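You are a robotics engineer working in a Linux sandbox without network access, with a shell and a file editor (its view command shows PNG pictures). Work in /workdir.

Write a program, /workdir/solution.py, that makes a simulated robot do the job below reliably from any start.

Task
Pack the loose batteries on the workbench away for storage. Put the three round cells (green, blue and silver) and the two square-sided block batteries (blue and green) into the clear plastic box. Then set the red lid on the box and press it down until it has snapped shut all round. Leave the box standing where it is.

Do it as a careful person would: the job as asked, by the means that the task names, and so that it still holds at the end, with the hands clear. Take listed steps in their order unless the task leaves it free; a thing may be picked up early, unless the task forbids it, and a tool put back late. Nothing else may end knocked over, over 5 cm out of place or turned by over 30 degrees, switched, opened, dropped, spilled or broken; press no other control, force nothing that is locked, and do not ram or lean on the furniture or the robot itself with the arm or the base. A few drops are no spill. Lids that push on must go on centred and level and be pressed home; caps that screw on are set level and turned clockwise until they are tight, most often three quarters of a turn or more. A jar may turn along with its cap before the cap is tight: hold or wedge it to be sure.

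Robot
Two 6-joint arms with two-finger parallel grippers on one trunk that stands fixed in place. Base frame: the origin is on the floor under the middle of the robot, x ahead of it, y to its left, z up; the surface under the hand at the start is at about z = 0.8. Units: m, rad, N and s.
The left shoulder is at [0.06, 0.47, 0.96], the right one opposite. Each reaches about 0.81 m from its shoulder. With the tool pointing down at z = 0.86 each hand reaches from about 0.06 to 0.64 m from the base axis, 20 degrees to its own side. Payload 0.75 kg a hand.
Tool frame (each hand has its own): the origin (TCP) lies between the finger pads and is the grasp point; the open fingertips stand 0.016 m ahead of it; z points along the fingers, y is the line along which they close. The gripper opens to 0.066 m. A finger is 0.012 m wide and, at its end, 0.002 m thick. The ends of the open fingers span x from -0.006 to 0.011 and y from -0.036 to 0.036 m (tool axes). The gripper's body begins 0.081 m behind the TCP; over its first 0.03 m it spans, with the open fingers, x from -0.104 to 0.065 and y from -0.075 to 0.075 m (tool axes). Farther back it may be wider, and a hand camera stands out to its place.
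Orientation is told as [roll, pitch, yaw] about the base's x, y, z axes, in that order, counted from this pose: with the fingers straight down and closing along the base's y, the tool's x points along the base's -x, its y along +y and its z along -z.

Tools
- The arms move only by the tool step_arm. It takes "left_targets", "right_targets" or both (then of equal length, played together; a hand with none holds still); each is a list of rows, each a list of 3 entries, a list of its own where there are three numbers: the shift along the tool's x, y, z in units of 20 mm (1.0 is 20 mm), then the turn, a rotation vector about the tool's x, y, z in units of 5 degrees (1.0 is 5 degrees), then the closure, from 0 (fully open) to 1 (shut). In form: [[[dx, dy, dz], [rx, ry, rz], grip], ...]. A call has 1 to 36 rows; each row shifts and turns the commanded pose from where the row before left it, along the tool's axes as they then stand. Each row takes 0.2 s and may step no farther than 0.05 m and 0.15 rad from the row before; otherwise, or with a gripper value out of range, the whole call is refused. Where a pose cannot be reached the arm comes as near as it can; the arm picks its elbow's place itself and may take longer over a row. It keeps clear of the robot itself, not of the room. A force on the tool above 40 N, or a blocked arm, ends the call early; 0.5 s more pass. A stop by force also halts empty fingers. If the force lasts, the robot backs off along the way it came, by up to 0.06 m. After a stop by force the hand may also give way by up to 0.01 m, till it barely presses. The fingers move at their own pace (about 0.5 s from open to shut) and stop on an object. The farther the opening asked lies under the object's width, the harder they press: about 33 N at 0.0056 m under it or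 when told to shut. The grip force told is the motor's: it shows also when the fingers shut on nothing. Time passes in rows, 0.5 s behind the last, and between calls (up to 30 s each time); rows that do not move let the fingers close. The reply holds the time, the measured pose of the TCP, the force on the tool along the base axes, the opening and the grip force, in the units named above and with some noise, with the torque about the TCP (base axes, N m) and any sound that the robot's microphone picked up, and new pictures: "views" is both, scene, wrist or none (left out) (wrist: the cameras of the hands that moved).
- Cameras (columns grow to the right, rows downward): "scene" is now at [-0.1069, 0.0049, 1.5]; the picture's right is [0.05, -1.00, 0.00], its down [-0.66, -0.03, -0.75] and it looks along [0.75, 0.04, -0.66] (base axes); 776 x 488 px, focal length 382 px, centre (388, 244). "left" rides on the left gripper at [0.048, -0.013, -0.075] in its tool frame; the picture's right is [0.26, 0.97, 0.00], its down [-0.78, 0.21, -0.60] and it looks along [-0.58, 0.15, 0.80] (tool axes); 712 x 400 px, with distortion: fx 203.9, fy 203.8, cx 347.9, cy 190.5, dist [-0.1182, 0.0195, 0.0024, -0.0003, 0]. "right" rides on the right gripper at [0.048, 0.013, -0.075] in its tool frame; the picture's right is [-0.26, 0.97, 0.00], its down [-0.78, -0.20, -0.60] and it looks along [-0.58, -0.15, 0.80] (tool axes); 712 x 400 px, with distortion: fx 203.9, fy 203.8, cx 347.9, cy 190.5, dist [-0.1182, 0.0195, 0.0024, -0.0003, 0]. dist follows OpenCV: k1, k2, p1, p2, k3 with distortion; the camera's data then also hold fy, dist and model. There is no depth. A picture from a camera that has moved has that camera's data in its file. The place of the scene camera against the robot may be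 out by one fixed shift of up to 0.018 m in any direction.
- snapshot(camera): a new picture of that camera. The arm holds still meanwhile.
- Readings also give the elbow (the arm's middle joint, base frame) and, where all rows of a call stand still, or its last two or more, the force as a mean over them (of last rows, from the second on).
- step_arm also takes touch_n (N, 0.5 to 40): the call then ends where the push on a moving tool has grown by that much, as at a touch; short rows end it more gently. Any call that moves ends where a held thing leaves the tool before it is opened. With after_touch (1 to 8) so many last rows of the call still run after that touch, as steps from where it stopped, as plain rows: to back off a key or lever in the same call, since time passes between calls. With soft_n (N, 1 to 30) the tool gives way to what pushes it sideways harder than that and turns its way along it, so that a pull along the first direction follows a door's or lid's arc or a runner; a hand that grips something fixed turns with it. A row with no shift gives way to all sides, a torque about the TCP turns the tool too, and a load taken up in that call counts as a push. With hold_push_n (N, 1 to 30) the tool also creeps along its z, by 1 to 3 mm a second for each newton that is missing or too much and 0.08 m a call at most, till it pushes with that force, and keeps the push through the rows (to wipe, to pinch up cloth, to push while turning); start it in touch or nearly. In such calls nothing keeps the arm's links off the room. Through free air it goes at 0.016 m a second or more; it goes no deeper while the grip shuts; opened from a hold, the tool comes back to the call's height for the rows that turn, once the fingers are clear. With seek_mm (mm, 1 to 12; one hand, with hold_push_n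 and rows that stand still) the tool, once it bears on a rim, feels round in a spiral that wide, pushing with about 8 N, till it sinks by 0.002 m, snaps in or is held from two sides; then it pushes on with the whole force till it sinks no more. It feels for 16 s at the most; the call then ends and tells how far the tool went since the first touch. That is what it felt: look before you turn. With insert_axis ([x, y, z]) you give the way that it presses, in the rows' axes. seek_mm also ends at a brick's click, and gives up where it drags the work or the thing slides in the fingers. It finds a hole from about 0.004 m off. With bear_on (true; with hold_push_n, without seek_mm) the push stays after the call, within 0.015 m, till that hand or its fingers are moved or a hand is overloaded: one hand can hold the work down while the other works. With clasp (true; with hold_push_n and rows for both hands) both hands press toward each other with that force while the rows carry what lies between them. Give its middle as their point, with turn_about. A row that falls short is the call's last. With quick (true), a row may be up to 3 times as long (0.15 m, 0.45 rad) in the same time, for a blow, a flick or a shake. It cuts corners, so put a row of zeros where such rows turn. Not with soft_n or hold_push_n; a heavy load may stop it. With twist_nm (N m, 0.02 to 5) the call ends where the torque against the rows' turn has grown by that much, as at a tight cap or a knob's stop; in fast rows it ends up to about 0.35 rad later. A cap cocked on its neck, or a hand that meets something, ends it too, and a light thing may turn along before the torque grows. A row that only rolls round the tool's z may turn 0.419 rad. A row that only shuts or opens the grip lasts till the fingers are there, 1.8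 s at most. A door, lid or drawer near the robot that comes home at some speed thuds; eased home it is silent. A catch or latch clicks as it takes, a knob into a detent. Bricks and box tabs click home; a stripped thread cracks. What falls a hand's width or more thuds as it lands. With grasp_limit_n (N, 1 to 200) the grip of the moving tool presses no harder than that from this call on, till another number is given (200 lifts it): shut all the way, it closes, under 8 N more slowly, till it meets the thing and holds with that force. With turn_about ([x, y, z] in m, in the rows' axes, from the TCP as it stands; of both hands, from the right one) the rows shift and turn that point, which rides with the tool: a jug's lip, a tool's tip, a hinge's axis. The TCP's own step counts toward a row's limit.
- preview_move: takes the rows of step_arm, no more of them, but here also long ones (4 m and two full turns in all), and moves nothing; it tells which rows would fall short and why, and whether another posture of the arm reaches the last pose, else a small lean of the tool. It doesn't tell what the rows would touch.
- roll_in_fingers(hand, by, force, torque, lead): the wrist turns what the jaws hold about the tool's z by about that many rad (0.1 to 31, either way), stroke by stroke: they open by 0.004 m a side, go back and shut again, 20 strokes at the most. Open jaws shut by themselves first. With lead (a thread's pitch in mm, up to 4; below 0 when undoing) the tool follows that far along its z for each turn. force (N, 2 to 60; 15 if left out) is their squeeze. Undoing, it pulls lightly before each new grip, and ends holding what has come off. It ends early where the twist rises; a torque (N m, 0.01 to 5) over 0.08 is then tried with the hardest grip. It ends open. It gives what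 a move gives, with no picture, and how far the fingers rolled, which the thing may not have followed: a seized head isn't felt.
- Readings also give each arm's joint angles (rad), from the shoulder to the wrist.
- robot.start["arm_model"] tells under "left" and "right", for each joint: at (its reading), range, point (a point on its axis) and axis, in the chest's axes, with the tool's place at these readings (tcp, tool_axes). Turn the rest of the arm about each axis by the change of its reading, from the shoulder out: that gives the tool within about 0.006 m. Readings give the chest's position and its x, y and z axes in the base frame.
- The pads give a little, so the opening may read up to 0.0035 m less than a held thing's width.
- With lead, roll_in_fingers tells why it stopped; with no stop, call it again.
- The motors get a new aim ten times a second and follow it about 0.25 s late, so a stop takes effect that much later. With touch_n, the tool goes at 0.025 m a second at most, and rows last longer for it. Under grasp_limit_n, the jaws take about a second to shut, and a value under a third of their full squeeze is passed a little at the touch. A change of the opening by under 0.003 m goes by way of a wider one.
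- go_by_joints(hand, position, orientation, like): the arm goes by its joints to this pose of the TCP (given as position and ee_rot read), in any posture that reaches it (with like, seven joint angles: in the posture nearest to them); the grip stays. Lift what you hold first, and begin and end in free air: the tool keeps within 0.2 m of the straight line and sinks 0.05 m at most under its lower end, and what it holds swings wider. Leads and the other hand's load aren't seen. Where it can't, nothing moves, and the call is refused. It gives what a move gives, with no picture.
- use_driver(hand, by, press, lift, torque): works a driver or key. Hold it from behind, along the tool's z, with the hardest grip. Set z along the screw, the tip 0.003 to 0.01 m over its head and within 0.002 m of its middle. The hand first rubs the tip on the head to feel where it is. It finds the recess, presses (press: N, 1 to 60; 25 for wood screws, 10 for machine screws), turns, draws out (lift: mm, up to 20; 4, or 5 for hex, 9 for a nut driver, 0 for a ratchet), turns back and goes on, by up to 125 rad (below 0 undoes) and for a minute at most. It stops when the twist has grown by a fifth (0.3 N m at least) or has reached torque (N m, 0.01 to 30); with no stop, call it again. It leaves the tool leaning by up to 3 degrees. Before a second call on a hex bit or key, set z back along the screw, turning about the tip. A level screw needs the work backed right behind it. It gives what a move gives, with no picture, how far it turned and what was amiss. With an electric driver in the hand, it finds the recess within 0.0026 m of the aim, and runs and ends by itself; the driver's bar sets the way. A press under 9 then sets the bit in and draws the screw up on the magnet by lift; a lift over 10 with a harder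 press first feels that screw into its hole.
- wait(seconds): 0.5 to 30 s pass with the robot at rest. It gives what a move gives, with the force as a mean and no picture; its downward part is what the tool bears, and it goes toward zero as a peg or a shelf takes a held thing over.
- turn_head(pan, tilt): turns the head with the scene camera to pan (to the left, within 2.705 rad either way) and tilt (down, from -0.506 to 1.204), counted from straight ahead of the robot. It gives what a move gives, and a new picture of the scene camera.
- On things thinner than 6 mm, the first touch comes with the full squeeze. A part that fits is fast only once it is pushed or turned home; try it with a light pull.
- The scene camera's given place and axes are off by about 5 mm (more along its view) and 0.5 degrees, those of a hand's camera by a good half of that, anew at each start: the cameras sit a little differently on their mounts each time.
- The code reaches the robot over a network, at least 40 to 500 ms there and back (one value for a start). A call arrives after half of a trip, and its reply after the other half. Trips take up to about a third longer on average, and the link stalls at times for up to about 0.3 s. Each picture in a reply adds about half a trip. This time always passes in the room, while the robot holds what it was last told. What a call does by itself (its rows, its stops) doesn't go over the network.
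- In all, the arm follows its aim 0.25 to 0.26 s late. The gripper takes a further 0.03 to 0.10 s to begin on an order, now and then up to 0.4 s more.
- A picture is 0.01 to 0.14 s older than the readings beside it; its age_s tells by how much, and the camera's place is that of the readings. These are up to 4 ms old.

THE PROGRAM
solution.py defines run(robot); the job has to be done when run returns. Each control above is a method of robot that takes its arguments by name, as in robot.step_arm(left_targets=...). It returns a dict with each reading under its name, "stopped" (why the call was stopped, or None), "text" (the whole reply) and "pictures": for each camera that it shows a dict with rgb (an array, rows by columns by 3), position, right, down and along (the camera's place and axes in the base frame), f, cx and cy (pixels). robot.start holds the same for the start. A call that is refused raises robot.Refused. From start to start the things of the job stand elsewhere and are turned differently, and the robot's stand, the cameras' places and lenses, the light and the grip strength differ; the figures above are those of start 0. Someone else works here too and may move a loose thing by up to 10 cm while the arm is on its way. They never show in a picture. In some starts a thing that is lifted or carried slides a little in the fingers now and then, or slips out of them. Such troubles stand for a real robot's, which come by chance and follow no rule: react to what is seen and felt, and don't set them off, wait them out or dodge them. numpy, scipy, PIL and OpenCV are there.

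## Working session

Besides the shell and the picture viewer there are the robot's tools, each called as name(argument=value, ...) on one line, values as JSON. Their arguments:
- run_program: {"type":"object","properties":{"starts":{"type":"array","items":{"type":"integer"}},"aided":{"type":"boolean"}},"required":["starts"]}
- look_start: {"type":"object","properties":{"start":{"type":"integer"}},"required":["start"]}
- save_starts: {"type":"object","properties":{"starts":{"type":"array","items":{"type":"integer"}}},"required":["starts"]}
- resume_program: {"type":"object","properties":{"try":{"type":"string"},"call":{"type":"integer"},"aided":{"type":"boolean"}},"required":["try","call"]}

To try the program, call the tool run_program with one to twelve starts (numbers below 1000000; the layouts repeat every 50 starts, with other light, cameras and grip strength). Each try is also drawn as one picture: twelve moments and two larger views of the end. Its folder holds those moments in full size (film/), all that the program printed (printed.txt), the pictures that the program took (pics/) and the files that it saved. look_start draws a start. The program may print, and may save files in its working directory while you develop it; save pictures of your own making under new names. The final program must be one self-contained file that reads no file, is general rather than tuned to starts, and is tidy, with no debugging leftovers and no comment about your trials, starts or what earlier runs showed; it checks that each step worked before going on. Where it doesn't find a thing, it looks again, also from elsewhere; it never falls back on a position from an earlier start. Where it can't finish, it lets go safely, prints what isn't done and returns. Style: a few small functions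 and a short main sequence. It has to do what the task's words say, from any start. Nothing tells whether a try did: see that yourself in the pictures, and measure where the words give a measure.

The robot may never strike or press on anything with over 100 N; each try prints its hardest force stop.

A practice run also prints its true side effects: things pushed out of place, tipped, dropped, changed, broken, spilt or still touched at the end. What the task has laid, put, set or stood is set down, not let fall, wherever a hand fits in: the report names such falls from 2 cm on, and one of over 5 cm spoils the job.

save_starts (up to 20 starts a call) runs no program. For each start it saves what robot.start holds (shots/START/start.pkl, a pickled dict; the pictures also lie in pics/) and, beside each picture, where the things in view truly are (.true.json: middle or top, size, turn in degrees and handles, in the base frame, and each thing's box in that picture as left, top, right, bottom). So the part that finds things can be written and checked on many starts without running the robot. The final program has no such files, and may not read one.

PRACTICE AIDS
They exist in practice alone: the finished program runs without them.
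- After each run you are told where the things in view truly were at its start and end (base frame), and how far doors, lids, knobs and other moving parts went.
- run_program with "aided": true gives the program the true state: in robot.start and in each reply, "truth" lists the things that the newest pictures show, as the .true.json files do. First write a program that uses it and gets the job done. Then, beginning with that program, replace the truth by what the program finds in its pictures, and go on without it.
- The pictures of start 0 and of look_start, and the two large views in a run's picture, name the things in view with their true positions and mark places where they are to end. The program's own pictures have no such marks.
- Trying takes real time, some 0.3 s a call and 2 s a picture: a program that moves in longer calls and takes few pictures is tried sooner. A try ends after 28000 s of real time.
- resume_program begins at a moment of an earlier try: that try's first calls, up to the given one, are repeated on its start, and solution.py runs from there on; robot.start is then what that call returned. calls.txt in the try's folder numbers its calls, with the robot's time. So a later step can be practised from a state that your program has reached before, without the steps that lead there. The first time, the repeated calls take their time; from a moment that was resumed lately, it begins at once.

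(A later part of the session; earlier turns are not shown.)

```bash
cd /workdir && ls && wc -l src/*.py sol.py && cat build.sh && cat full.py && ls runs | tail -20
```

```text
__pycache__
build.sh
bx.py
bx2.py
bx3.py
cam.py
carve.py
crop.py
dev.py
drv_full.py
drv_lid.py
ed.py
edge.py
f1.py
f2.py
full.py
g1.py
g2.py
g3.py
grips.py
gt.pkl
h1.py
kin.py
m1.py
m2.py
mont.py
mot.py
mounts.pkl
off.py
ov.py
pics
pl.py
plot.py
rec.py
res.py
runs
sh.py
shapes.py
shots
sl.py
sl2.py
sm.py
sol.py
solution.py
src
src_bak1
start0
t1.py
t10.py
t11.py
t12.py
t13.py
t2.py
t3.py
t4.py
t5.py
t6.py
t7.py
t8.py
t9.py
tab.py
u1.py
u2.py
v
x_place.py
x_press.py
x_press2.py
x_press3.py
x_rub.py
x_tol.py
   126 src/1_base.py
   210 src/2_arm.py
   140 src/3_things.py
   255 src/4_sight.py
    63 src/5_rig.py
   102 src/6_find.py
   157 src/7_pack.py
   234 src/8_lid.py
    33 src/9_run.py
  1320 sol.py
  2640 total
#!/bin/bash
cd /workdir; cat src/[0-9]_*.py > sol.py; python3 -c "import sol"
import sys
sys.path.insert(0,'/workdir')
from drv_full import run
034_start2
034_start3
034_start9
035_start2
036_start2
037_start0
037_start1
037_start10
037_start14
037_start3
037_start4
037_start7
037_start9
038_start0
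039_start3
040_start4
041_start0
042_start3
043_start0
044_start3
```

```bash
cd /workdir && cat src/1_*.py src/2_*.py src/3_*.py
```

```text
"""Pack five loose batteries into the clear box and snap its red lid on.

Things are found by fitting their known outlines to the edges in pictures. The same fit first
calibrates the arms, whose readings are several degrees off. Poses are 4x4 matrices in the base
frame; most helpers also take stacks of them.
"""
import copy
import itertools

import cv2
import numpy as np
from numpy.linalg import inv, norm
from scipy.ndimage import gaussian_filter1d
from scipy.spatial.transform import Rotation

MM, DEG = 0.001, np.pi / 180
X, Y, Z = np.eye(3)
TABLE = 0.8
WORK_AREA = np.array([0.4, 0, TABLE])


class Trouble(Exception):
    """A step did not work."""


class Missing(Trouble):
    """A thing was searched for in vain."""


# ---------------------------------------------------------------- geometry

def pose(at=(0, 0, 0), turn=(0, 0, 0)):
    """Pose from a position and a rotation vector."""
    at, turn = np.broadcast_arrays(np.asarray(at, float), np.asarray(turn, float))
    T = np.zeros(at.shape[:-1] + (4, 4))
    T[..., :3, :3] = Rotation.from_rotvec(turn.reshape(-1, 3).copy()).as_matrix().reshape(at.shape + (3,))
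    T[..., :3, 3] = at
    T[..., 3, 3] = 1
    return T


def spin(axis, angle):
    return pose(turn=np.multiply.outer(angle, axis))


def raised(T, height):
    return pose(Z * height) @ T


def carried(T, points):
    return points @ np.swapaxes(T[..., :3, :3], -1, -2) + T[..., None, :3, 3]


def nudged(T, change):
    """T shifted by change[:3] and turned about its own origin by change[3:], in base axes."""
    return pose(T[:3, 3] + change[..., :3], change[..., 3:]) @ pose(-T[:3, 3]) @ T


def gap(A, B):
    """The change that nudges A into B."""
    turn = Rotation.from_matrix(B[..., :3, :3] @ A[:3, :3].T).as_rotvec()
    return np.concatenate([B[..., :3, 3] - A[:3, 3], turn], -1)


def unit(v):
    return v / (norm(v, axis=-1, keepdims=True) + 1e-15)


def grid(*axes):
    return np.array(list(itertools.product(*axes)), float)


def ring(a, b, r, z, n=7):
    """Corners of a rounded rectangle with half sizes a, b, anticlockwise."""
    quarter = np.repeat(np.arange(4), n)
    angle = (quarter + np.tile(np.linspace(0, 1, n), 4)) * np.pi / 2
    side = np.array([[1, 1], [-1, 1], [-1, -1], [1, -1]])[quarter]
    return np.c_[side * [a - r, b - r] + r * np.c_[np.cos(angle), np.sin(angle)], np.full(4 * n, z)]


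def along(corners, step, gauge=None):
    """Points and directions along a polyline, evenly spaced on it or on its image `gauge`."""
    lengths = norm(np.diff(corners if gauge is None else gauge, axis=0), axis=1)
    ends = np.cumsum(lengths)
    count = max(1, round(ends[-1] / step))
    marks = (np.arange(count) + 0.5) * ends[-1] / count
    k = np.searchsorted(ends, marks)
    sides = np.diff(corners, axis=0)[k]
    return corners[k + 1] - sides * ((ends[k] - marks) / lengths[k])[:, None], unit(sides)


def closed(corners):
    return np.vstack([corners, corners[:1]])


# ---------------------------------------------------------------- the robot's build

ELBOW, FOREARM, WRIST_TO_TCP = np.array([0.05955, 0, 0.3]), 0.3, 0.1997
LIMITS = np.array([[-3, -1.75, 0.1, -3, -1.79, -3], [3, 1.17, 3.05, 3, 2.15, 3]])
OPEN, TIP, HOVER = 0.066, np.array([3.5, 0, 15]) * MM, 0.075
DOWN = spin(Y, np.pi)


def forward(q):
    """Pose of the tool from the shoulder."""
    waist, shoulder, elbow, forearm, wrist, roll = np.moveaxis(q, -1, 0)
    return (spin(Z, waist) @ spin(Y, shoulder) @ pose(ELBOW) @ spin(Y, elbow) @ pose(Z * FOREARM)
            @ spin(Z, forearm) @ spin(Y, wrist) @ spin(Z, roll) @ pose(Z * WRIST_TO_TCP))


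def backward(T, bend):
    """Joint angles for a pose from the shoulder, with the wrist bent to the side `bend` (1 or -1)."""
    wrist = T[..., :3, 3] - WRIST_TO_TCP * T[..., :3, 2]
    upper, span = norm(ELBOW), np.clip(norm(wrist, axis=-1), 0.01, norm(ELBOW) + FOREARM - 1e-6)
    waist = np.arctan2(wrist[..., 1], wrist[..., 0])
    slope = np.arctan2(norm(wrist[..., :2], axis=-1), wrist[..., 2])
    excess = (upper ** 2 - FOREARM ** 2) / span
    shoulder = slope - np.arccos((span + excess) / (2 * upper)) - np.arctan2(ELBOW[0], ELBOW[2])
    pitch = slope + np.arccos((span - excess) / (2 * FOREARM))
    M = spin(Y, -pitch) @ spin(Z, -waist) @ T
    return np.stack([waist, shoulder, pitch - shoulder,
                     np.arctan2(bend * M[..., 1, 2], bend * M[..., 0, 2]),
                     bend * np.arccos(np.clip(M[..., 2, 2], -1, 1)),
                     np.arctan2(bend * M[..., 2, 1], -bend * M[..., 2, 0])], -1)


def aim(heading, lean, roll=0):
    """Tool turned so that its fingers lean from straight down toward a heading."""
    return spin(Z, heading) @ spin(Y, -lean) @ DOWN @ spin(Z, roll)


def finger_points(width, side):
    """Points on one finger, in the tool frame."""
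    u, v, z = grid((0, 0.5, 1), (0, 1), np.linspace(-73, 15, 17)).T
    back, front = np.interp(z, (-50, 15), (-26, -1.5)), np.interp(z, (-46, -40, 15), (27, 20, 8.5))
    inner, outer = np.interp(z, (-50, 15), (4, 0)), np.interp(z, (-42, 15), (25, 1.5))
    return np.c_[back + u * (front - back), side * (width / 2 / MM + inner + v * (outer - inner)), z] * MM


HAND_BODY = MM * np.vstack([grid((-20, 0, 20), np.linspace(-75, 75, 11), (-73, -88, -102)),
                            grid(np.linspace(-113, -35, 6), (-21, 0, 21), (-97, -118, -138)),
                            grid((40, 60), (-24, -8, 8, 24), (-72, -90)),
                            grid((-30, 0, 30), (-30, 0, 30), np.linspace(-120, -240, 7))])


def hand_points(width):
    return np.vstack([finger_points(width, -1), finger_points(width, 1), HAND_BODY])


def reachable(q):
    """Whether postures lie within the joints' ranges and away from a stretched elbow or straight wrist."""
    return ((q > LIMITS[0]) & (q < LIMITS[1])).all(-1) & (q[..., 2] > 0.8) & (abs(q[..., 4]) > 0.2)


class Arm:
    """One arm. `error` holds its calibration: a shift of its base and six joint offsets."""

    spread = np.r_[np.array([6, 4, 3]) * MM, np.array([1.2, 0.5, 0.5, 3, 3, 3]) * DEG]

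    def __init__(self, rig, name):
        self.rig, self.name, self.side = rig, name, 1 if name == "left" else -1
        self.shoulder = np.array([0.06, 0.47 * self.side, 0.96])
        self.mount = (pose([0.04811, -0.01278, -0.07411], [-0.5439, -0.4180, 1.2636]) if name == "left" else
                      pose([0.04823, 0.01272, -0.07476], [-0.4486, -0.5818, 1.7588]))
        self.error = self.expected = np.zeros(9)
        self.learnt = np.zeros((2, 6))
        self.opening = OPEN
        self.held = self.hold = self.source = None

    def read(self, reply, reset):
        """Take the readings; the pose is told more finely than the joint angles, so it refines them."""
        turn = Rotation.from_euler("xyz", reply[self.name + "_ee_rot"]).as_rotvec()
        told = pose(reply[self.name + "_position"] - self.shoulder, turn) @ DOWN
        q = np.delete(reply[self.name + "_joint angles"], 2)
        q[[0, 3, 5]] *= -self.side
        weight = np.array([1, 1, 1, 0.2, 0.2, 0.2])
        J = gap(forward(q), forward(q + 1e-5 * np.eye(6))) * weight / 1e-5
        self.q = q + np.linalg.solve(J @ J.T + 1e-3 * np.eye(6), J @ (weight * gap(forward(q), told)))
        self.width = reply[self.name + "_width"]
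        if reset:
            self.command, self.command_q = told, self.q
        if self.held:
            self.held.pose = self.tool() @ self.hold

    def tool(self, q=None, error=None):
        """The true pose of the tool."""
        q, error = self.q if q is None else q, self.error if error is None else error
        return pose(self.shoulder + error[..., :3]) @ forward(q + error[..., 3:])

    def joints(self, T, bend=1):
        return backward(pose(-self.shoulder - self.error[:3]) @ T, bend) - self.error[3:]

    def slack(self, q):
        """Lowest and highest lead of the joints over their command that friction and weight allow."""
        reach = 0.3 * (np.sin(q[1] + 0.2) + np.sin(q[1] + q[2]))
        return 1e-3 * np.array([[-3, -5, -5, -2.5, -3.5, -2.5], [3, 10 + 52 * reach, 7, 2.5, 3.5, 2.5]]) + self.learnt

    def rows_to(self, q):
        """Rows for step_arm that take the command to a posture."""
        for count in itertools.count(1):
            poses = [self.command, *forward(np.linspace(self.command_q, q, count + 1)[1:])]
            steps = np.array([gap(np.eye(4), inv(A) @ B) for A, B in zip(poses, poses[1:])])
            if norm(steps[:, :3], axis=1).max() < 0.04 and norm(steps[:, 3:], axis=1).max() < 0.14:
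                self.command, self.command_q = poses[-1], q
                grip = float(1 - self.opening / OPEN)
                return [[(s[:3] / 0.02).tolist(), (s[3:] / (5 * DEG)).tolist(), grip] for s in steps]

    def play(self, commands, **options):
        rows = []
        for count, q in enumerate(commands, 1):
            rows += self.rows_to(q)
            if len(rows) > 28 or count == len(commands):
                self.rig.take(self.rig.robot.step_arm(**{self.name + "_targets": rows}, **options))
                rows = []

    def follow(self, path, free=True, pause=1, **options):
        """Move through postures, leading each joint by its slack. In free air the slack is learnt."""
        commands = []
        for before, q in zip([self.q, *path], path):
            way = np.clip((q - before) * len(path) / [0.002, 0.0015, 0.003, 0.005, 0.005, 0.008], -1, 1)
            low, high = self.slack(q)
            rest = q - (low + high) / 2
            commands.append(rest + way * abs(way) * (high - low) / 2)
        self.play(commands + commands[-1:] * pause + [rest], **options)
        if free:
            if abs(self.q - q).max() > 0.15:
                raise Trouble(f"the {self.name} arm did not arrive")
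            lesson = np.array([way > 0.95, way < -0.95]) * 0.4 * np.clip(self.q - q, -0.01, 0.01)
            self.learnt = np.clip(self.learnt + lesson, -0.012, 0.012)

    def grip(self, opening, force=200, pause=3):
        self.opening = min(opening, OPEN)
        self.follow([self.q], free=False, pause=pause, grasp_limit_n=force)

    def seize(self, thing, width):
        """Shut the fingers on a thing, gently at first."""
        self.grip(0, force=8, pause=7)
        self.grip(0)
        if not width - 0.006 < self.width < width + 0.004:
            raise Trouble(f"the fingers missed the {thing.name}")
        self.held, self.hold, self.source = thing, inv(self.tool()) @ thing.pose, self.tool()

    def let_go(self, play):
        """Open the fingers a little and take them away upward; level ones are drawn out first."""
        self.held = None
        self.grip(self.width + play, pause=5)
        if self.tool()[2, 2] > -0.5:
            self.move(self.tool() @ pose(-0.028 * Z), step=0.004, free=False)
        self.move(raised(self.tool(), HOVER), free=False)

    def put_down(self, T, play):
        self.settle(raised(T, 0.065), 2.5 * MM)
        self.move(raised(T, 0.015))
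        self.settle(T, 2 * MM, free=False)
        self.let_go(play)

    def put_back(self):
        self.move(raised(self.tool(), 0.03), free=False)
        self.travel(self.joints(raised(self.source, HOVER), np.sign(self.q[4])))
        self.held.astray = True
        self.put_down(self.source, 0.018)

    def line(self, A, B, bend=1, step=0.01):
        """Postures along the straight way between two poses."""
        change = gap(A, B)
        count = 1 + int(max(norm(change[:3]), 0.2 * norm(change[3:])) / step)
        return self.joints(nudged(A, np.outer(np.arange(1, count + 1) / count, change)), bend)

    def move(self, T, step=0.01, free=True):
        path = self.line(self.tool(), T, np.sign(self.q[4]), step)
        if abs(np.diff([self.q, *path], axis=0)).max() > 1:
            raise Trouble(f"the {self.name} arm cannot go straight there")
        self.follow(path, free)

    def settle(self, T, tolerance=1.5 * MM, step=0.01, free=True):
        """Move to a pose and correct a few times until it is met."""
        for _ in range(5 if free else 2):
            self.move(T, step, free)
            if norm(gap(self.tool(), T) * [1, 1, 1, 0.06, 0.06, 0.06]) < tolerance:
                return

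    def clearance(self, tools, width=None, without=()):
        points = hand_points(width or max(self.width, self.opening))
        if self.held:
            points = np.vstack([points, carried(self.hold, self.held.corners)])
        return self.rig.clearance(carried(tools, points), self, [self.held, *without])

    def blinds(self, eye):
        """Convex bodies of this arm that may block a camera's sight."""
        fingers = [finger_points(self.width, side) for side in (1, -1)]
        bodies = [f[(f[:, 2] > low) & (f[:, 2] < high)] for f in fingers for low, high in ((-0.041, 0.02), (-0.063, -0.039))]
        if eye is not self:
            elbow = pose(self.shoulder) @ spin(Z, self.q[0]) @ spin(Y, self.q[1]) @ pose(ELBOW) @ spin(Y, self.q[2])
            bodies += [*fingers, HAND_BODY, carried(inv(self.tool()) @ elbow, grid((-0.04, 0.04), (-0.04, 0.04), (-0.04, 0.34)))]
        return [carried(self.tool(), body) for body in bodies]

    def route(self, goal):
        """A free path to a posture, raised as far as need be, or None."""
        count = 2 + int(max(abs(goal - self.q) * [5, 5, 4, 2, 2, 1]) / 0.25)
        share = np.r_[0, 0, np.linspace(0, 1, count), 1, 1, 1]
        arch = np.r_[1 / 3, 2 / 3, np.ones(count), 2 / 3, 1 / 3, 0]
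        for lift in (0, 0.015, 0.03, 0.06, 0.1, 0.15, 0.2):
            path = self.q + np.outer(share, goal - self.q)
            path[:, :3] = self.joints(pose(np.outer(arch * lift, Z)) @ self.tool(path))[:, :3]
            if self.clearance(self.tool(path[2:-3])).min() > 0.015:
                return path if lift else path[3:-3]
        return None

    def travel(self, goal):
        """Go to a posture through free air."""
        if goal[4] * self.q[4] < 0:
            self.flip_wrist()
        path = self.route(goal)
        if path is None:
            raise Trouble(f"the {self.name} arm has no free way")
        self.follow(path)

    def flip_wrist(self):
        """Bend the wrist to its other side, high above the rest place; rows cannot do that."""
        q = np.array([0, -0.5, 2.1, 0, 0.5 * np.sign(self.q[4]), 0])
        self.travel(q)
        q[4] *= -1
        T = forward(q)
        turn = Rotation.from_matrix((T @ DOWN)[:3, :3]).as_euler("xyz")
        reply = self.rig.robot.go_by_joints(hand=self.name, position=(T[:3, 3] + self.shoulder).tolist(),
                                            orientation=turn.tolist(), like=np.insert(q, 2, 0).tolist())
        self.command, self.command_q = T, q
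        self.rig.take(reply)

    def park(self):
        """Go to the rest place beside the work, out of the head camera's sight of it."""
        goal = np.array([0.2 * self.side, -0.5, 2.1, 0, 1.2 * np.sign(self.q[4]), 0])
        if abs(self.q - goal).max() > 0.1:
            self.travel(goal)


# ---------------------------------------------------------------- things

def outside(a, b):
    """Signed distance to the overlap of two bodies that cross at right angles."""
    return np.hypot(np.maximum(a, 0), np.maximum(b, 0)) + np.minimum(np.maximum(a, b), 0)


def turned(height, stance, step, full=180):
    """A stance at a height over the bench, turned about the vertical in steps of degrees."""
    return pose(Z * (TABLE + height)) @ spin(Z, np.arange(0, full, step) * DEG) @ stance


def silhouette(corners, eye, step=0.008):
    """Points and directions on the outline of a convex body, clockwise as seen from the eye."""
    rays = unit(corners - eye)
    ahead = unit(rays.mean(0))
    right = unit(np.cross(ahead, [0.3, 0.5, 0.1]))
    flat = np.c_[rays @ right, rays @ np.cross(ahead, right)] / (rays @ ahead)[:, None]
    order = cv2.convexHull(np.float32(flat * 1000), returnPoints=False)[:, 0]
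    return along(closed(corners[order]), step, closed(rays[order]))


class Thing:
    """A rounded prism about its middle: half sizes a, b, corner radius r and half height h."""

    grain, relief, trim = 3 * MM, 0, ()

    def __init__(self, colour):
        self.colour, self.name = colour, f"{colour} {type(self).__name__.lower()}"
        self.colours = (colour, *self.trim)
        self.a, self.b, self.r, self.h = np.array(self.size) * MM
        self.corners = np.vstack(self.rings())
        self.pose, self.astray = None, False

    def ring(self, z, inset=0):
        return ring(self.a - inset, self.b - inset, self.r - inset, z)

    def rings(self):
        return self.ring(-self.h), self.ring(self.h)

    def outline(self, eye):
        """Points and directions on its edges; the darker side lies to their right."""
        return silhouette(self.corners, eye)

    def part(self, colour, eye):
        """The outline of the part that has one of its colours."""
        return self.outline(eye)

    def beside(self, local):
        return outside(abs(local[..., 0]) - self.a + self.r, abs(local[..., 1]) - self.b + self.r) - self.r

    def distance(self, points):
        local = carried(inv(self.pose), points)
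        return outside(self.beside(local), abs(local[..., 2]) - self.h)


class Cell(Thing):
    size, trim = (6.8, 6.8, 6.79, 24.7), ("black",)

    def part(self, colour, eye):
        end = self.ring(self.h if colour == "black" else -self.h)
        return silhouette(np.vstack([end, self.ring(self.h - 0.01)]), eye, 4 * MM)

    def stances(self):
        return [turned(self.r, spin(Y, np.pi / 2), 7.5, 360)]


class Block(Thing):
    size = 12.75, 8.3, 2.2, 21.85

    def stances(self):
        return [turned(self.h, np.eye(4), 12), turned(self.b, spin(X, np.pi / 2), 12), turned(self.a, spin(Y, np.pi / 2), 12)]


class Dish(Thing):
    size = 75, 75, 74.99, 21


class Lid(Thing):
    size = 84.4, 48.4, 29.1, 7.9

    def rings(self):
        return self.ring(-self.h), self.ring(self.h - 2.4 * MM), self.ring(self.h - 0.7 * MM, 0.5 * MM), self.ring(self.h, 2.2 * MM)

    def stances(self):
        """On the dish, on the box, or on the bench, where it stands on the tabs at its ends."""
        return [turned(height + self.h, np.eye(4), 4) for height in (0.042, 0.053, 0.008)]


class Box(Thing):
    size, grain, relief = (81.5, 45.5, 27, 29.8), 1.4 * MM, 0.027

    def rings(self):
        return self.ring(self.h), self.ring(self.h - 5 * MM), ring(0.07, 0.034, 0.0205, 3 * MM - self.h)

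    def stances(self):
        return [turned(self.h, np.eye(4), 2)]

    def distance(self, points):
        """Distance from its wall, which tapers and rounds off into the floor."""
        local = carried(inv(self.pose), points)
        inset = np.interp(local[..., 2] + self.h, (0.003, 0.01, 0.055), (0.018, 0.012, 0.005))
        return outside(abs(self.beside(local) + inset / 2) - inset / 2, local[..., 2] - self.h)

    def spans(self, thing):
        return thing.pose is not None and self.beside((inv(self.pose) @ thing.pose)[:3, 3]) < -0.01

    def holds(self, thing):
        return not thing.astray and self.spans(thing)

    def outline(self, eye):
        """The three edges of the rim and the edge of the floor; each lies a little differently on the far side."""
        edges = []
        for inset, r, far, near, sense in ((0, 27, 59.6, 54.4, -1), (1.8, 25, 57.2, 57.4, 1),
                                           (5, 22.3, 54.9, 57.1, -1), (11.5, 20.5, 7, 11.7, 1)):
            points, ways = along(closed(ring(self.a - inset * MM, self.b - inset * MM, r * MM, -self.h)), 5 * MM)
            points[:, 2] += np.where(np.cross(points - eye, ways)[:, 2] > 0, far, near) * MM
            edges.append((points, sense * ways))
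        return np.concatenate(edges, axis=1)


class Fingers:
    """The edges of the open fingers, which tell how a hand's camera sits on its mount."""

    colour = "black"

    def __init__(self, width):
        self.width, self.pose = width, np.eye(4)

    def outline(self, eye):
        bulge, radius = np.array([18.57, -50.31]), 8.7
        toward = eye[[0, 2]] / MM - bulge
        angles = np.r_[np.linspace(25, -25, 6) * DEG, np.arctan2(toward[1], toward[0]) + np.arccos(radius / norm(toward))]
        *arc, (x, z) = bulge + radius * np.c_[np.cos(angles), np.sin(angles)]
        lines = ([(8.7, 1.7, 13.6), (17.2, 19.8, -28.5)], [(-24.7, 6.3, -48), (-2.2, 0, 13.1)],
                 [(0.5, -0.2, 15.1), (6.4, -0.2, 15.1)], [(x, 13, z), (x, 22, z)], [(u, 25.2, v) for u, v in arc])
        return np.concatenate([along((np.array(line[::side]) * MM + Y * self.width / 2) * [1, side, 1], 3 * MM)
                               for side in (1, -1) for line in lines], axis=1)
```

```bash
cd /workdir && cat src/4_*.py src/5_*.py src/6_*.py
```

```text
# ---------------------------------------------------------------- sight

PIXEL = 1.5 * MM
CHANNELS = {"red": 0, "green": 1, "blue": 2}
ON_BENCH = np.array([0.02, 0.02, 1e-5, 1e-5, 1e-5, 0.3])


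def ramp(value, zero, one):
    return np.clip((value - zero) / (one - zero), 0, 1)


def blur(image, sigma):
    return cv2.GaussianBlur(image, (0, 0), sigma)


def sample(image, uv):
    return cv2.remap(image, np.float32(uv), None, cv2.INTER_LINEAR)


def hues(rgb):
    """How far each pixel has each of the named colours, from 0 to 1."""
    high, low = rgb.max(-1), rgb.min(-1)
    lead = (rgb - np.maximum(np.roll(rgb, 1, -1), np.roll(rgb, 2, -1))) / (high[..., None] + 0.1)
    grey = ramp((high - low) / (high + 0.3), 0.2, 0.1)
    return {"red": ramp(lead[..., 0], 0.21, 0.39), "green": ramp(lead[..., 1], 0.04, 0.16),
            "blue": ramp(lead[..., 2], 0.05, 0.17), "black": ramp(high, 0.7, 0.45) * grey,
            "pale": ramp(low, 0.4, 0.55) * grey}


def textures(rgb, seen):
    """The hues of a top view, with "silver" for pale print and "clear" for the faint shade of plastic."""
    maps = {name: hue * seen for name, hue in hues(rgb).items()}
    pale = cv2.erode(maps["pale"], np.ones((3, 3)))
    light = np.log(rgb.mean(-1) + 0.01)
    relief = (light - blur(light * pale, 1.5) / (blur(pale, 1.5) + 1e-4)) * pale
    maps["silver"] = ramp(blur(abs(relief), 1), 0.005, 0.038) * maps["pale"]
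    maps["clear"] = -0.5 * np.tanh(relief / 0.01)
    return maps


class Head:
    """The head camera. `error` holds how far it sits from where it is told to be."""

    spread = np.r_[np.full(3, 0.01), np.full(3, 0.6 * DEG)]
    name = "scene"

    def __init__(self, picture):
        axes = np.c_[picture["right"], picture["down"], picture["along"]]
        self.told = pose(picture["position"], Rotation.from_matrix(axes).as_rotvec())
        self.error = self.expected = np.zeros(6)


class View:
    """A picture of the head or of a hand, scaled so that the bench is white."""

    def __init__(self, eye, picture, blinds):
        self.eye, self.q = eye, getattr(eye, "q", None)
        self.focal, self.centre = [picture["f"], picture.get("fy", picture["f"])], [picture["cx"], picture["cy"]]
        self.lens = picture.get("dist", np.zeros(5))
        self.rgb = np.float32(picture["rgb"])
        self.free = np.pad(np.ones(np.subtract(self.rgb.shape[:2], 8), np.float32), 4)
        if self.q is not None:
            self.free[-45:] = 0
        for body in blinds:
            self.hide(body)
        bench, seen = self.top_view(WORK_AREA, 0.25)
        seen = (seen > 0.5) & (bench.min(-1) > 0.7 * bench.max(-1))
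        bench = bench[seen] if seen.mean() > 0.05 else self.rgb.reshape(-1, 3)
        self.rgb /= np.median(bench[bench.min(1) >= 0.75 * np.percentile(bench.min(1), 90)], axis=0)

    def loosened(self):
        """A copy whose camera may be fitted anew, a little off its calibration."""
        view, eye = copy.copy(self), copy.copy(self.eye)
        view.eye, eye.expected, eye.spread = eye, eye.error, 0.025 * eye.spread
        return view

    def camera(self, error=None):
        if self.q is None:
            return nudged(self.eye.told, self.eye.error if error is None else error)
        return self.eye.tool(self.q, error) @ self.eye.mount

    def pixels(self, points, frame=None):
        """Where points show; `frame` is the pose of their frame from the camera, if that is not the base."""
        x, y, z = np.moveaxis(carried(inv(self.camera()) if frame is None else frame, points), -1, 0)
        z = np.maximum(z, np.hypot(x, y) / 2.6 + 1e-9)
        x, y, (k1, k2, p1, p2, k3) = x / z, y / z, self.lens
        r = x * x + y * y
        gain = 1 + r * (k1 + r * (k2 + r * k3)) + 2 * (p1 * y + p2 * x)
        return np.stack([x * gain + p2 * r, y * gain + p1 * r], -1) * self.focal + self.centre

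    def hide(self, corners):
        """Disregard what a convex body covers."""
        if carried(inv(self.camera()), corners)[:, 2].mean() < 0:
            return
        polygon = [np.int32(self.pixels(silhouette(corners, self.camera()[:3, 3], 0.02)[0]).round())]
        cv2.fillPoly(self.free, polygon, 0)
        cv2.polylines(self.free, polygon, True, 0, 7)

    def top_view(self, middle, reach):
        """The picture laid on a level plane round a point (rows along y, columns along x), and its visible part."""
        steps = np.arange(-round(reach / PIXEL), round(reach / PIXEL) + 1) * PIXEL
        uv = self.pixels(middle + np.stack(np.meshgrid(steps, steps, 0), -1)[:, :, 0])
        return sample(self.rgb, uv), sample(self.free, uv)

    def trace(self, thing, frame):
        """Points on a thing's outline, their pixels, and the directions toward the lighter side."""
        points, ways = thing.outline(inv(frame)[:3, 3])
        uv = self.pixels(points, frame)
        normals = unit(self.pixels(points + 1e-5 * ways, frame) - uv)[:, ::-1] * [1, -1]
        seen = isinstance(thing, Fingers) | (sample(self.free, uv[None])[0] > 0.9)
        return points[seen], uv[seen], normals[seen]

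    def edges(self, thing, frame, reach):
        """The traced outline, how far off (in pixels) each point's edge is, and whether that looks like the thing's."""
        points, uv, normals = self.trace(thing, frame)
        if not len(points):
            return points, normals, np.zeros(0), np.zeros(0, bool)
        steps = np.arange(-reach - 3, reach + 3.1, 0.5)
        strips = sample(self.rgb, uv[:, None] + normals[:, None] * steps[:, None])
        hue = hues(strips)
        coloured = thing.colour in CHANNELS
        light = strips.mean(-1)
        if coloured:
            on_pale = hue["pale"][:, -4:].min(1, keepdims=True) > 0.5
            light = np.where(on_pale & (reach <= 3), strips.min(-1), 1.5 * (light - strips[..., CHANNELS[thing.colour]]))
        slope = 2 * gaussian_filter1d(light, 1.4, order=1, mode="nearest")
        i, k = np.arange(len(uv)), 6 + np.argmax((slope * np.exp(-0.5 * (steps / reach) ** 2))[:, 6:-6], axis=1)
        before, peak, after = slope[i, k - 1], slope[i, k], slope[i, k + 1]
        good = (peak >= before) & (peak >= after)
        if thing.colour == "clear":
            good &= (peak > 0.008) & (peak < 0.14) & (hue["pale"][i, k - 6] > 0.5) & (hue["pale"][i, k + 6] > 0.5)
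        elif coloured:
            inner = sum(hue[colour][i, k - 4] for colour in thing.colours)
            good &= (peak > 0.035) & (inner > 0.5) & (hue[thing.colour][i, k + 5] < 0.5)
        else:
            good &= peak > 0.045
        return points, normals, steps[k] + 0.25 * (after - before) / np.maximum(2 * peak - before - after, 1e-3), good

    def support(self, thing):
        """How many points of a thing's outline lie on an edge, and how many are in sight."""
        _, _, offsets, good = self.edges(thing, inv(self.camera()) @ thing.pose, 2)
        return np.array([(good & (abs(offsets) < 1.2)).sum(), len(good)])


def stencil(thing, colour, T, eye, middle, half):
    """Filter for a top view that answers to the outline of one coloured part of a thing."""
    points, ways = thing.part(colour, (inv(T) @ pose(eye))[:3, 3])
    rays = carried(T, np.array([points, points + 1e-5 * ways])) - eye
    flat, ahead = (eye - middle + rays * (middle[2] - eye[2]) / rays[..., 2:])[..., :2]
    right = unit(ahead - flat)[:, ::-1] * [1, -1]
    spots = np.vstack([flat + thing.grain * right, flat - thing.grain * right])
    x, y = np.exp(-1.4 * ((spots.T[..., None] - np.arange(-half, half + 1) * PIXEL) / thing.grain) ** 2)
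    return np.float32(2 * (y.T * np.repeat([1, -1], len(flat))) @ x / (y.T @ x).sum())


def likeness(views, thing, colour, poses, span):
    """How well a part shows its colour in each pose, shifted by up to `span` pixels of the top view."""
    middle = poses[0, :3, 3] + thing.relief * Z
    half = int((norm(thing.corners, axis=1).max() + 0.025) / PIXEL)
    scores = sight = 0
    for view in views:
        rgb, seen = view.top_view(middle, (span + half) * PIXEL)
        texture, eye = textures(rgb, seen)[colour], view.camera()[:3, 3]
        scores += np.array([cv2.matchTemplate(texture, stencil(thing, colour, T, eye, middle, half), cv2.TM_CCORR)
                            for T in poses])
        sight += blur(seen, half / 6)[half:-half, half:-half]
    return scores.clip(0) / np.maximum(sight, 1)


def match(views, thing, stance, near, reach):
    """Score and pose of the best likeness of a thing, in one of its stances, within reach of a point."""
    for span in (round(reach / PIXEL), 6):
        poses = pose([*near[:2], 0]) @ stance
        scores = np.prod([likeness(views, thing, colour, poses, span) for colour in thing.colours], axis=0)
        scores *= ramp(norm(np.indices(scores.shape[1:]) - span, axis=0), 1.1 * span, 0.7 * span)
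        k, row, column = np.unravel_index(scores.argmax(), scores.shape)
        found = pose(np.array([column - span, row - span, 0]) * PIXEL) @ poses[k]
        near = found[:3, 3]
    return scores.max() ** (1 / len(thing.colours)), found


def best_step(terms, drift, spread, reach):
    """Robust least squares step that brings outlines onto their edges, held back by a prior."""
    J, offsets = (np.concatenate(part) for part in zip(*terms))
    step, scale = np.zeros(len(drift)), max(0.5, reach / 4)
    for width in (2 * scale, scale, scale):
        weights = 1 / (width ** 2 + (offsets - J @ step) ** 2)
        step = np.linalg.solve(J.T @ (J * weights[:, None]) + np.diag(spread ** -2), J.T @ (weights * offsets) - drift / spread ** 2)
    return step


def edge_terms(view, thing, frame, variants, reach):
    """How the outline moves across its edges with each small variant of the frame, and how far it has to."""
    points, normals, offsets, good = view.edges(thing, frame, reach)
    moves = view.pixels(points[good], variants) - view.pixels(points[good], frame)
    return (moves * normals[good]).sum(-1).T / 1e-6, offsets[good]


def fit(views, things, eyes=(), spread=ON_BENCH, reaches=(5, 3, 2, 2)):
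    """Adjust the poses of things, and the errors of the given eyes, to the edges in the views."""
    spreads = [spread] * len(things) + [eye.spread for eye in eyes]
    ends = np.cumsum([len(s) for s in spreads])
    slots = {unknown: slice(end - len(s), end) for unknown, s, end in zip([*things, *eyes], spreads, ends)}
    drift = np.concatenate([np.zeros(6 * len(things)), *(eye.error - eye.expected for eye in eyes)])
    for reach in reaches:
        terms = []
        for view in views:
            back = inv(view.camera())
            backs = inv(view.camera(view.eye.error + 1e-6 * np.eye(len(view.eye.error))))
            for thing in things:
                variants = np.vstack([back @ nudged(thing.pose, 1e-6 * np.eye(6)), backs @ thing.pose])
                moves, offsets = edge_terms(view, thing, back @ thing.pose, variants, reach)
                J = np.zeros((len(offsets), len(drift)))
                J[:, slots[thing]] = moves[:, :6]
                if view.eye in eyes:
                    J[:, slots[view.eye]] = moves[:, 6:]
                terms.append((J, offsets))
        step = best_step(terms, drift, np.concatenate(spreads), reach)
        drift += step
        for thing in things:
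            thing.pose = nudged(thing.pose, step[slots[thing]])
        for eye in eyes:
            eye.error = eye.error + step[slots[eye]]


def fit_mount(arm, views):
    """Find how the hand's camera sits from where it sees the open fingers."""
    fingers, drift = Fingers(arm.width), np.zeros(6)
    for reach in (22, 15, 10, 6, 4, 3, 2, 2):
        variants = inv(nudged(arm.mount, 1e-6 * np.eye(6)))
        terms = [edge_terms(view, fingers, inv(arm.mount), variants, reach) for view in views]
        step = best_step(terms, drift, np.repeat([1.2 * MM, 0.15 * DEG], 3), reach)
        drift += step
        arm.mount = nudged(arm.mount, step)


def guess_errors(arm, views, things):
    """Search for a rough calibration that lays the coloured things on their colours."""
    random = np.random.default_rng(0)
    errors = random.normal(size=(1500, 9)) * (arm.spread + np.repeat([6 * MM, 0], [2, 7]))
    colours = [hues(view.rgb) for view in views]
    for width in (10, 8, 6, 5, 4, 3):
        scores = np.zeros(len(errors))
        for view, hue in zip(views, colours):
            backs = inv(view.camera(errors))
            for thing in things:
                points, _, normals = (part[::3] for part in view.trace(thing, inv(view.camera()) @ thing.pose))
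                if len(points):
                    uv, image = view.pixels(points, backs @ thing.pose), blur(hue[thing.colour], width)
                    scores += (sample(image, uv - width * normals) - sample(image, uv + width * normals)).sum(1) / len(points) ** 0.5
        best = errors[np.argsort(scores)[-60:]]
        arm.error = best.mean(0)
        errors = random.multivariate_normal(arm.error, 1.3 * np.cov(best.T), 600)


class Rig:
    """The robot, and what it knows of the things."""

    def __init__(self, robot):
        self.robot = robot
        self.arms = self.left, self.right = Arm(self, "left"), Arm(self, "right")
        self.box, self.lid, self.dish = Box("clear"), Lid("red"), Dish("steel")
        self.batteries = [Cell("silver"), Cell("blue"), Cell("green"), Block("blue"), Block("green")]
        self.gazes = itertools.cycle((0, 0.35, -0.35))
        self.snaps = 0
        self.take(robot.start, reset=True)

    def take(self, reply, reset=False):
        for arm in self.arms:
            arm.read(reply, reset or "commanded pose is now" in reply["text"])
        self.snaps += reply["text"].count("snap")
        for arm in self.arms:
            if arm.held and arm.width < 0.006:
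                lost, arm.held = arm.held, None
                lost.astray = True
                raise Trouble(f"the {lost.name} slipped out of the fingers")
        if reply.get("stopped"):
            raise Trouble(reply["stopped"])

    def look(self, eye):
        self.take(self.robot.wait(seconds=0.5))
        picture = self.robot.snapshot(camera=eye.name)["pictures"][eye.name]
        return View(eye, picture, self.left.blinds(eye) + self.right.blinds(eye))

    def known(self):
        return [thing for thing in (self.lid, self.dish, self.box, *self.batteries) if thing.pose is not None]

    def other(self, arm):
        return self.right if arm is self.left else self.left

    def clearance(self, points, arm, without):
        """How far each cloud of points keeps from the bench, the robot's foot, the other hand and the things."""
        other = carried(inv(self.other(arm).tool()), points)
        gaps = [points[..., 2] - TABLE + 0.006,
                outside(points[..., 0] - 0.19, points[..., 2] - 0.84),
                outside(norm(other[..., :2], axis=-1) - np.clip(0.04 - other[..., 2], 0, 0.12), other[..., 2] - 0.02)]
        gaps += [thing.distance(points) for thing in self.known() if thing not in without]
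        return np.min(gaps, axis=(0, -1))


def viewpoints(arm, target, distance, count, dip):
    """Postures, as unlike as can be, from which the hand's camera looks down at a point."""
    toward = target - arm.shoulder
    turn, lean, roll = grid(range(-90, 91, 30), (10, 25, 40, 55), range(-120, 121, 30)).T * DEG
    tools = aim(np.arctan2(toward[1], toward[0]) + turn, lean, roll + turn)
    sight = tools[:, :3, :3] @ unit(Z - 0.3 * X)
    tools[:, :3, 3] = target - distance * sight - (tools @ arm.mount)[:, :3, 3]
    postures = arm.joints(tools)
    off = abs(np.arcsin(-sight[:, 2]) - dip)
    good = (reachable(postures) & (off < 25 * DEG) & (arm.clearance(tools) > 0.05)
            & (abs(postures[:, 3]) < 1.3) & (postures[:, 4] > 0.5))
    postures = postures[good]
    chosen = list(postures[np.argsort(norm(postures[:, 3:] - [0, 1.3, 0], axis=1) + 3 * off[good])[:1]])
    while 0 < len(chosen) < count:
        chosen.append(max(postures, key=lambda q: norm((q - chosen) * [3, 2, 2, 1, 1.5, 0.6], axis=1).min()))
    return chosen


# ---------------------------------------------------------------- finding things

def support(views, thing):
    """The share of a thing's outline in sight that lies on edges."""
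    found, in_sight = sum(view.support(thing) for view in views)
    return found / (in_sight + 5)


def confirm(views, thing):
    found, in_sight = sum(view.support(thing) for view in views)
    if found < 0.2 * in_sight - 3:
        thing.astray = True
        raise Trouble(f"the {thing.name} is not where it should be")


def locate(views, thing, near=None, reach=0.02):
    """Update a thing's pose if it shows within reach of a point, or else of where it was."""
    before, trials = thing.pose, []
    near = before[:3, 3] if near is None else near
    scores, poses = zip(*(match(views, thing, stance, near, reach) for stance in thing.stances()))
    for start in poses if before is None else (*poses, before):
        thing.pose = start
        fit(views, [thing])
        trials.append((support(views, thing), thing.pose))
    share, best = max(trials, key=lambda trial: trial[0])
    found = max(scores) + share > 0.55
    thing.pose, thing.astray = best if found else before, not found
    return found


def glance(rig, arm):
    return [rig.look(arm), rig.look(rig.head)]


def inspect(rig, arm, point, distance=0.22, count=1, dip=70 * DEG):
    """Views of a point from a hand that is brought round it."""
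    arm.opening, views = OPEN, []
    for q in sorted(viewpoints(arm, point, distance, count, dip), key=lambda q: q[5]):
        arm.travel(q)
        views.append(rig.look(arm))
    return views


def find(rig, thing):
    """Search ever wider for a thing that is not where it was, with the head and the free hands."""
    near = WORK_AREA if thing.pose is None else np.r_[thing.pose[:2, 3], TABLE]
    for reach, distance, count in ((0.16, 0.24, 2), (0.36, 0.32, 4)):
        views = []
        for arm in rig.arms:
            rig.other(arm).park()
            views += [] if arm.held else inspect(rig, arm, near, distance, count)
            arm.park()
        views.append(rig.look(rig.head))
        for view, other in itertools.product(views, rig.known()):
            if other is not thing and other.colour == thing.colour:
                view.hide(carried(other.pose, other.corners))
        if locate(views, thing, near, reach):
            return views
    raise Missing(f"the {thing.name} is nowhere to be seen")


def calibrate(rig, overview):
    """Look at the things from many sides, and fit their poses together with the errors of the arms and the head."""
    views, eyes = [overview], [rig.head, *rig.arms]
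    marks = [thing for thing in rig.known() if thing.colour in CHANNELS]
    middle = np.mean([thing.pose[:3, 3] for thing in rig.known()], axis=0)
    for arm in rig.arms:
        own = inspect(rig, arm, middle + [-0.02, 0.04 * arm.side - 0.04, 0], 0.27, 7)
        arm.park()
        if len(own) < 7:
            raise Trouble(f"the things are out of the {arm.name} hand's reach")
        fit_mount(arm, own)
        guess_errors(arm, own, marks)
        views += own
    afterwards = rig.look(rig.head)
    if any(support([afterwards], thing) < support([overview], thing) / 2 - 0.05 for thing in rig.known()):
        raise Trouble("something was moved meanwhile")
    fit(views, marks, eyes, reaches=(10, 8, 6, 4, 3, 2))
    for thing in (rig.box, *rig.batteries):
        if not locate(views[::3], thing, middle, 0.32):
            thing.pose = None
    fit(views, rig.known(), eyes, reaches=(3, 2, 2, 2, 2))


def survey(rig):
    """Find all things; each time that this is tried the head looks another way."""
    pan = next(rig.gazes)
    rig.robot.turn_head(pan=pan, tilt=0.7)
    rig.robot.wait(seconds=1)
    rig.head = Head(rig.robot.snapshot(camera="scene")["pictures"]["scene"])
    overview = rig.look(rig.head)
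    for thing in (rig.lid, rig.box, *rig.batteries):
        thing.pose = None
        locate([overview], thing, WORK_AREA + 0.4 * pan * Y, 0.36)
    if rig.lid.pose is None or len(rig.known()) < 4:
        raise Trouble("the lid and the batteries are not in sight")
    calibrate(rig, overview)
    if rig.box.pose is None:
        find(rig, rig.box)
    rig.dish.pose = pose([*rig.lid.pose[:2, 3], TABLE + rig.dish.h])
```

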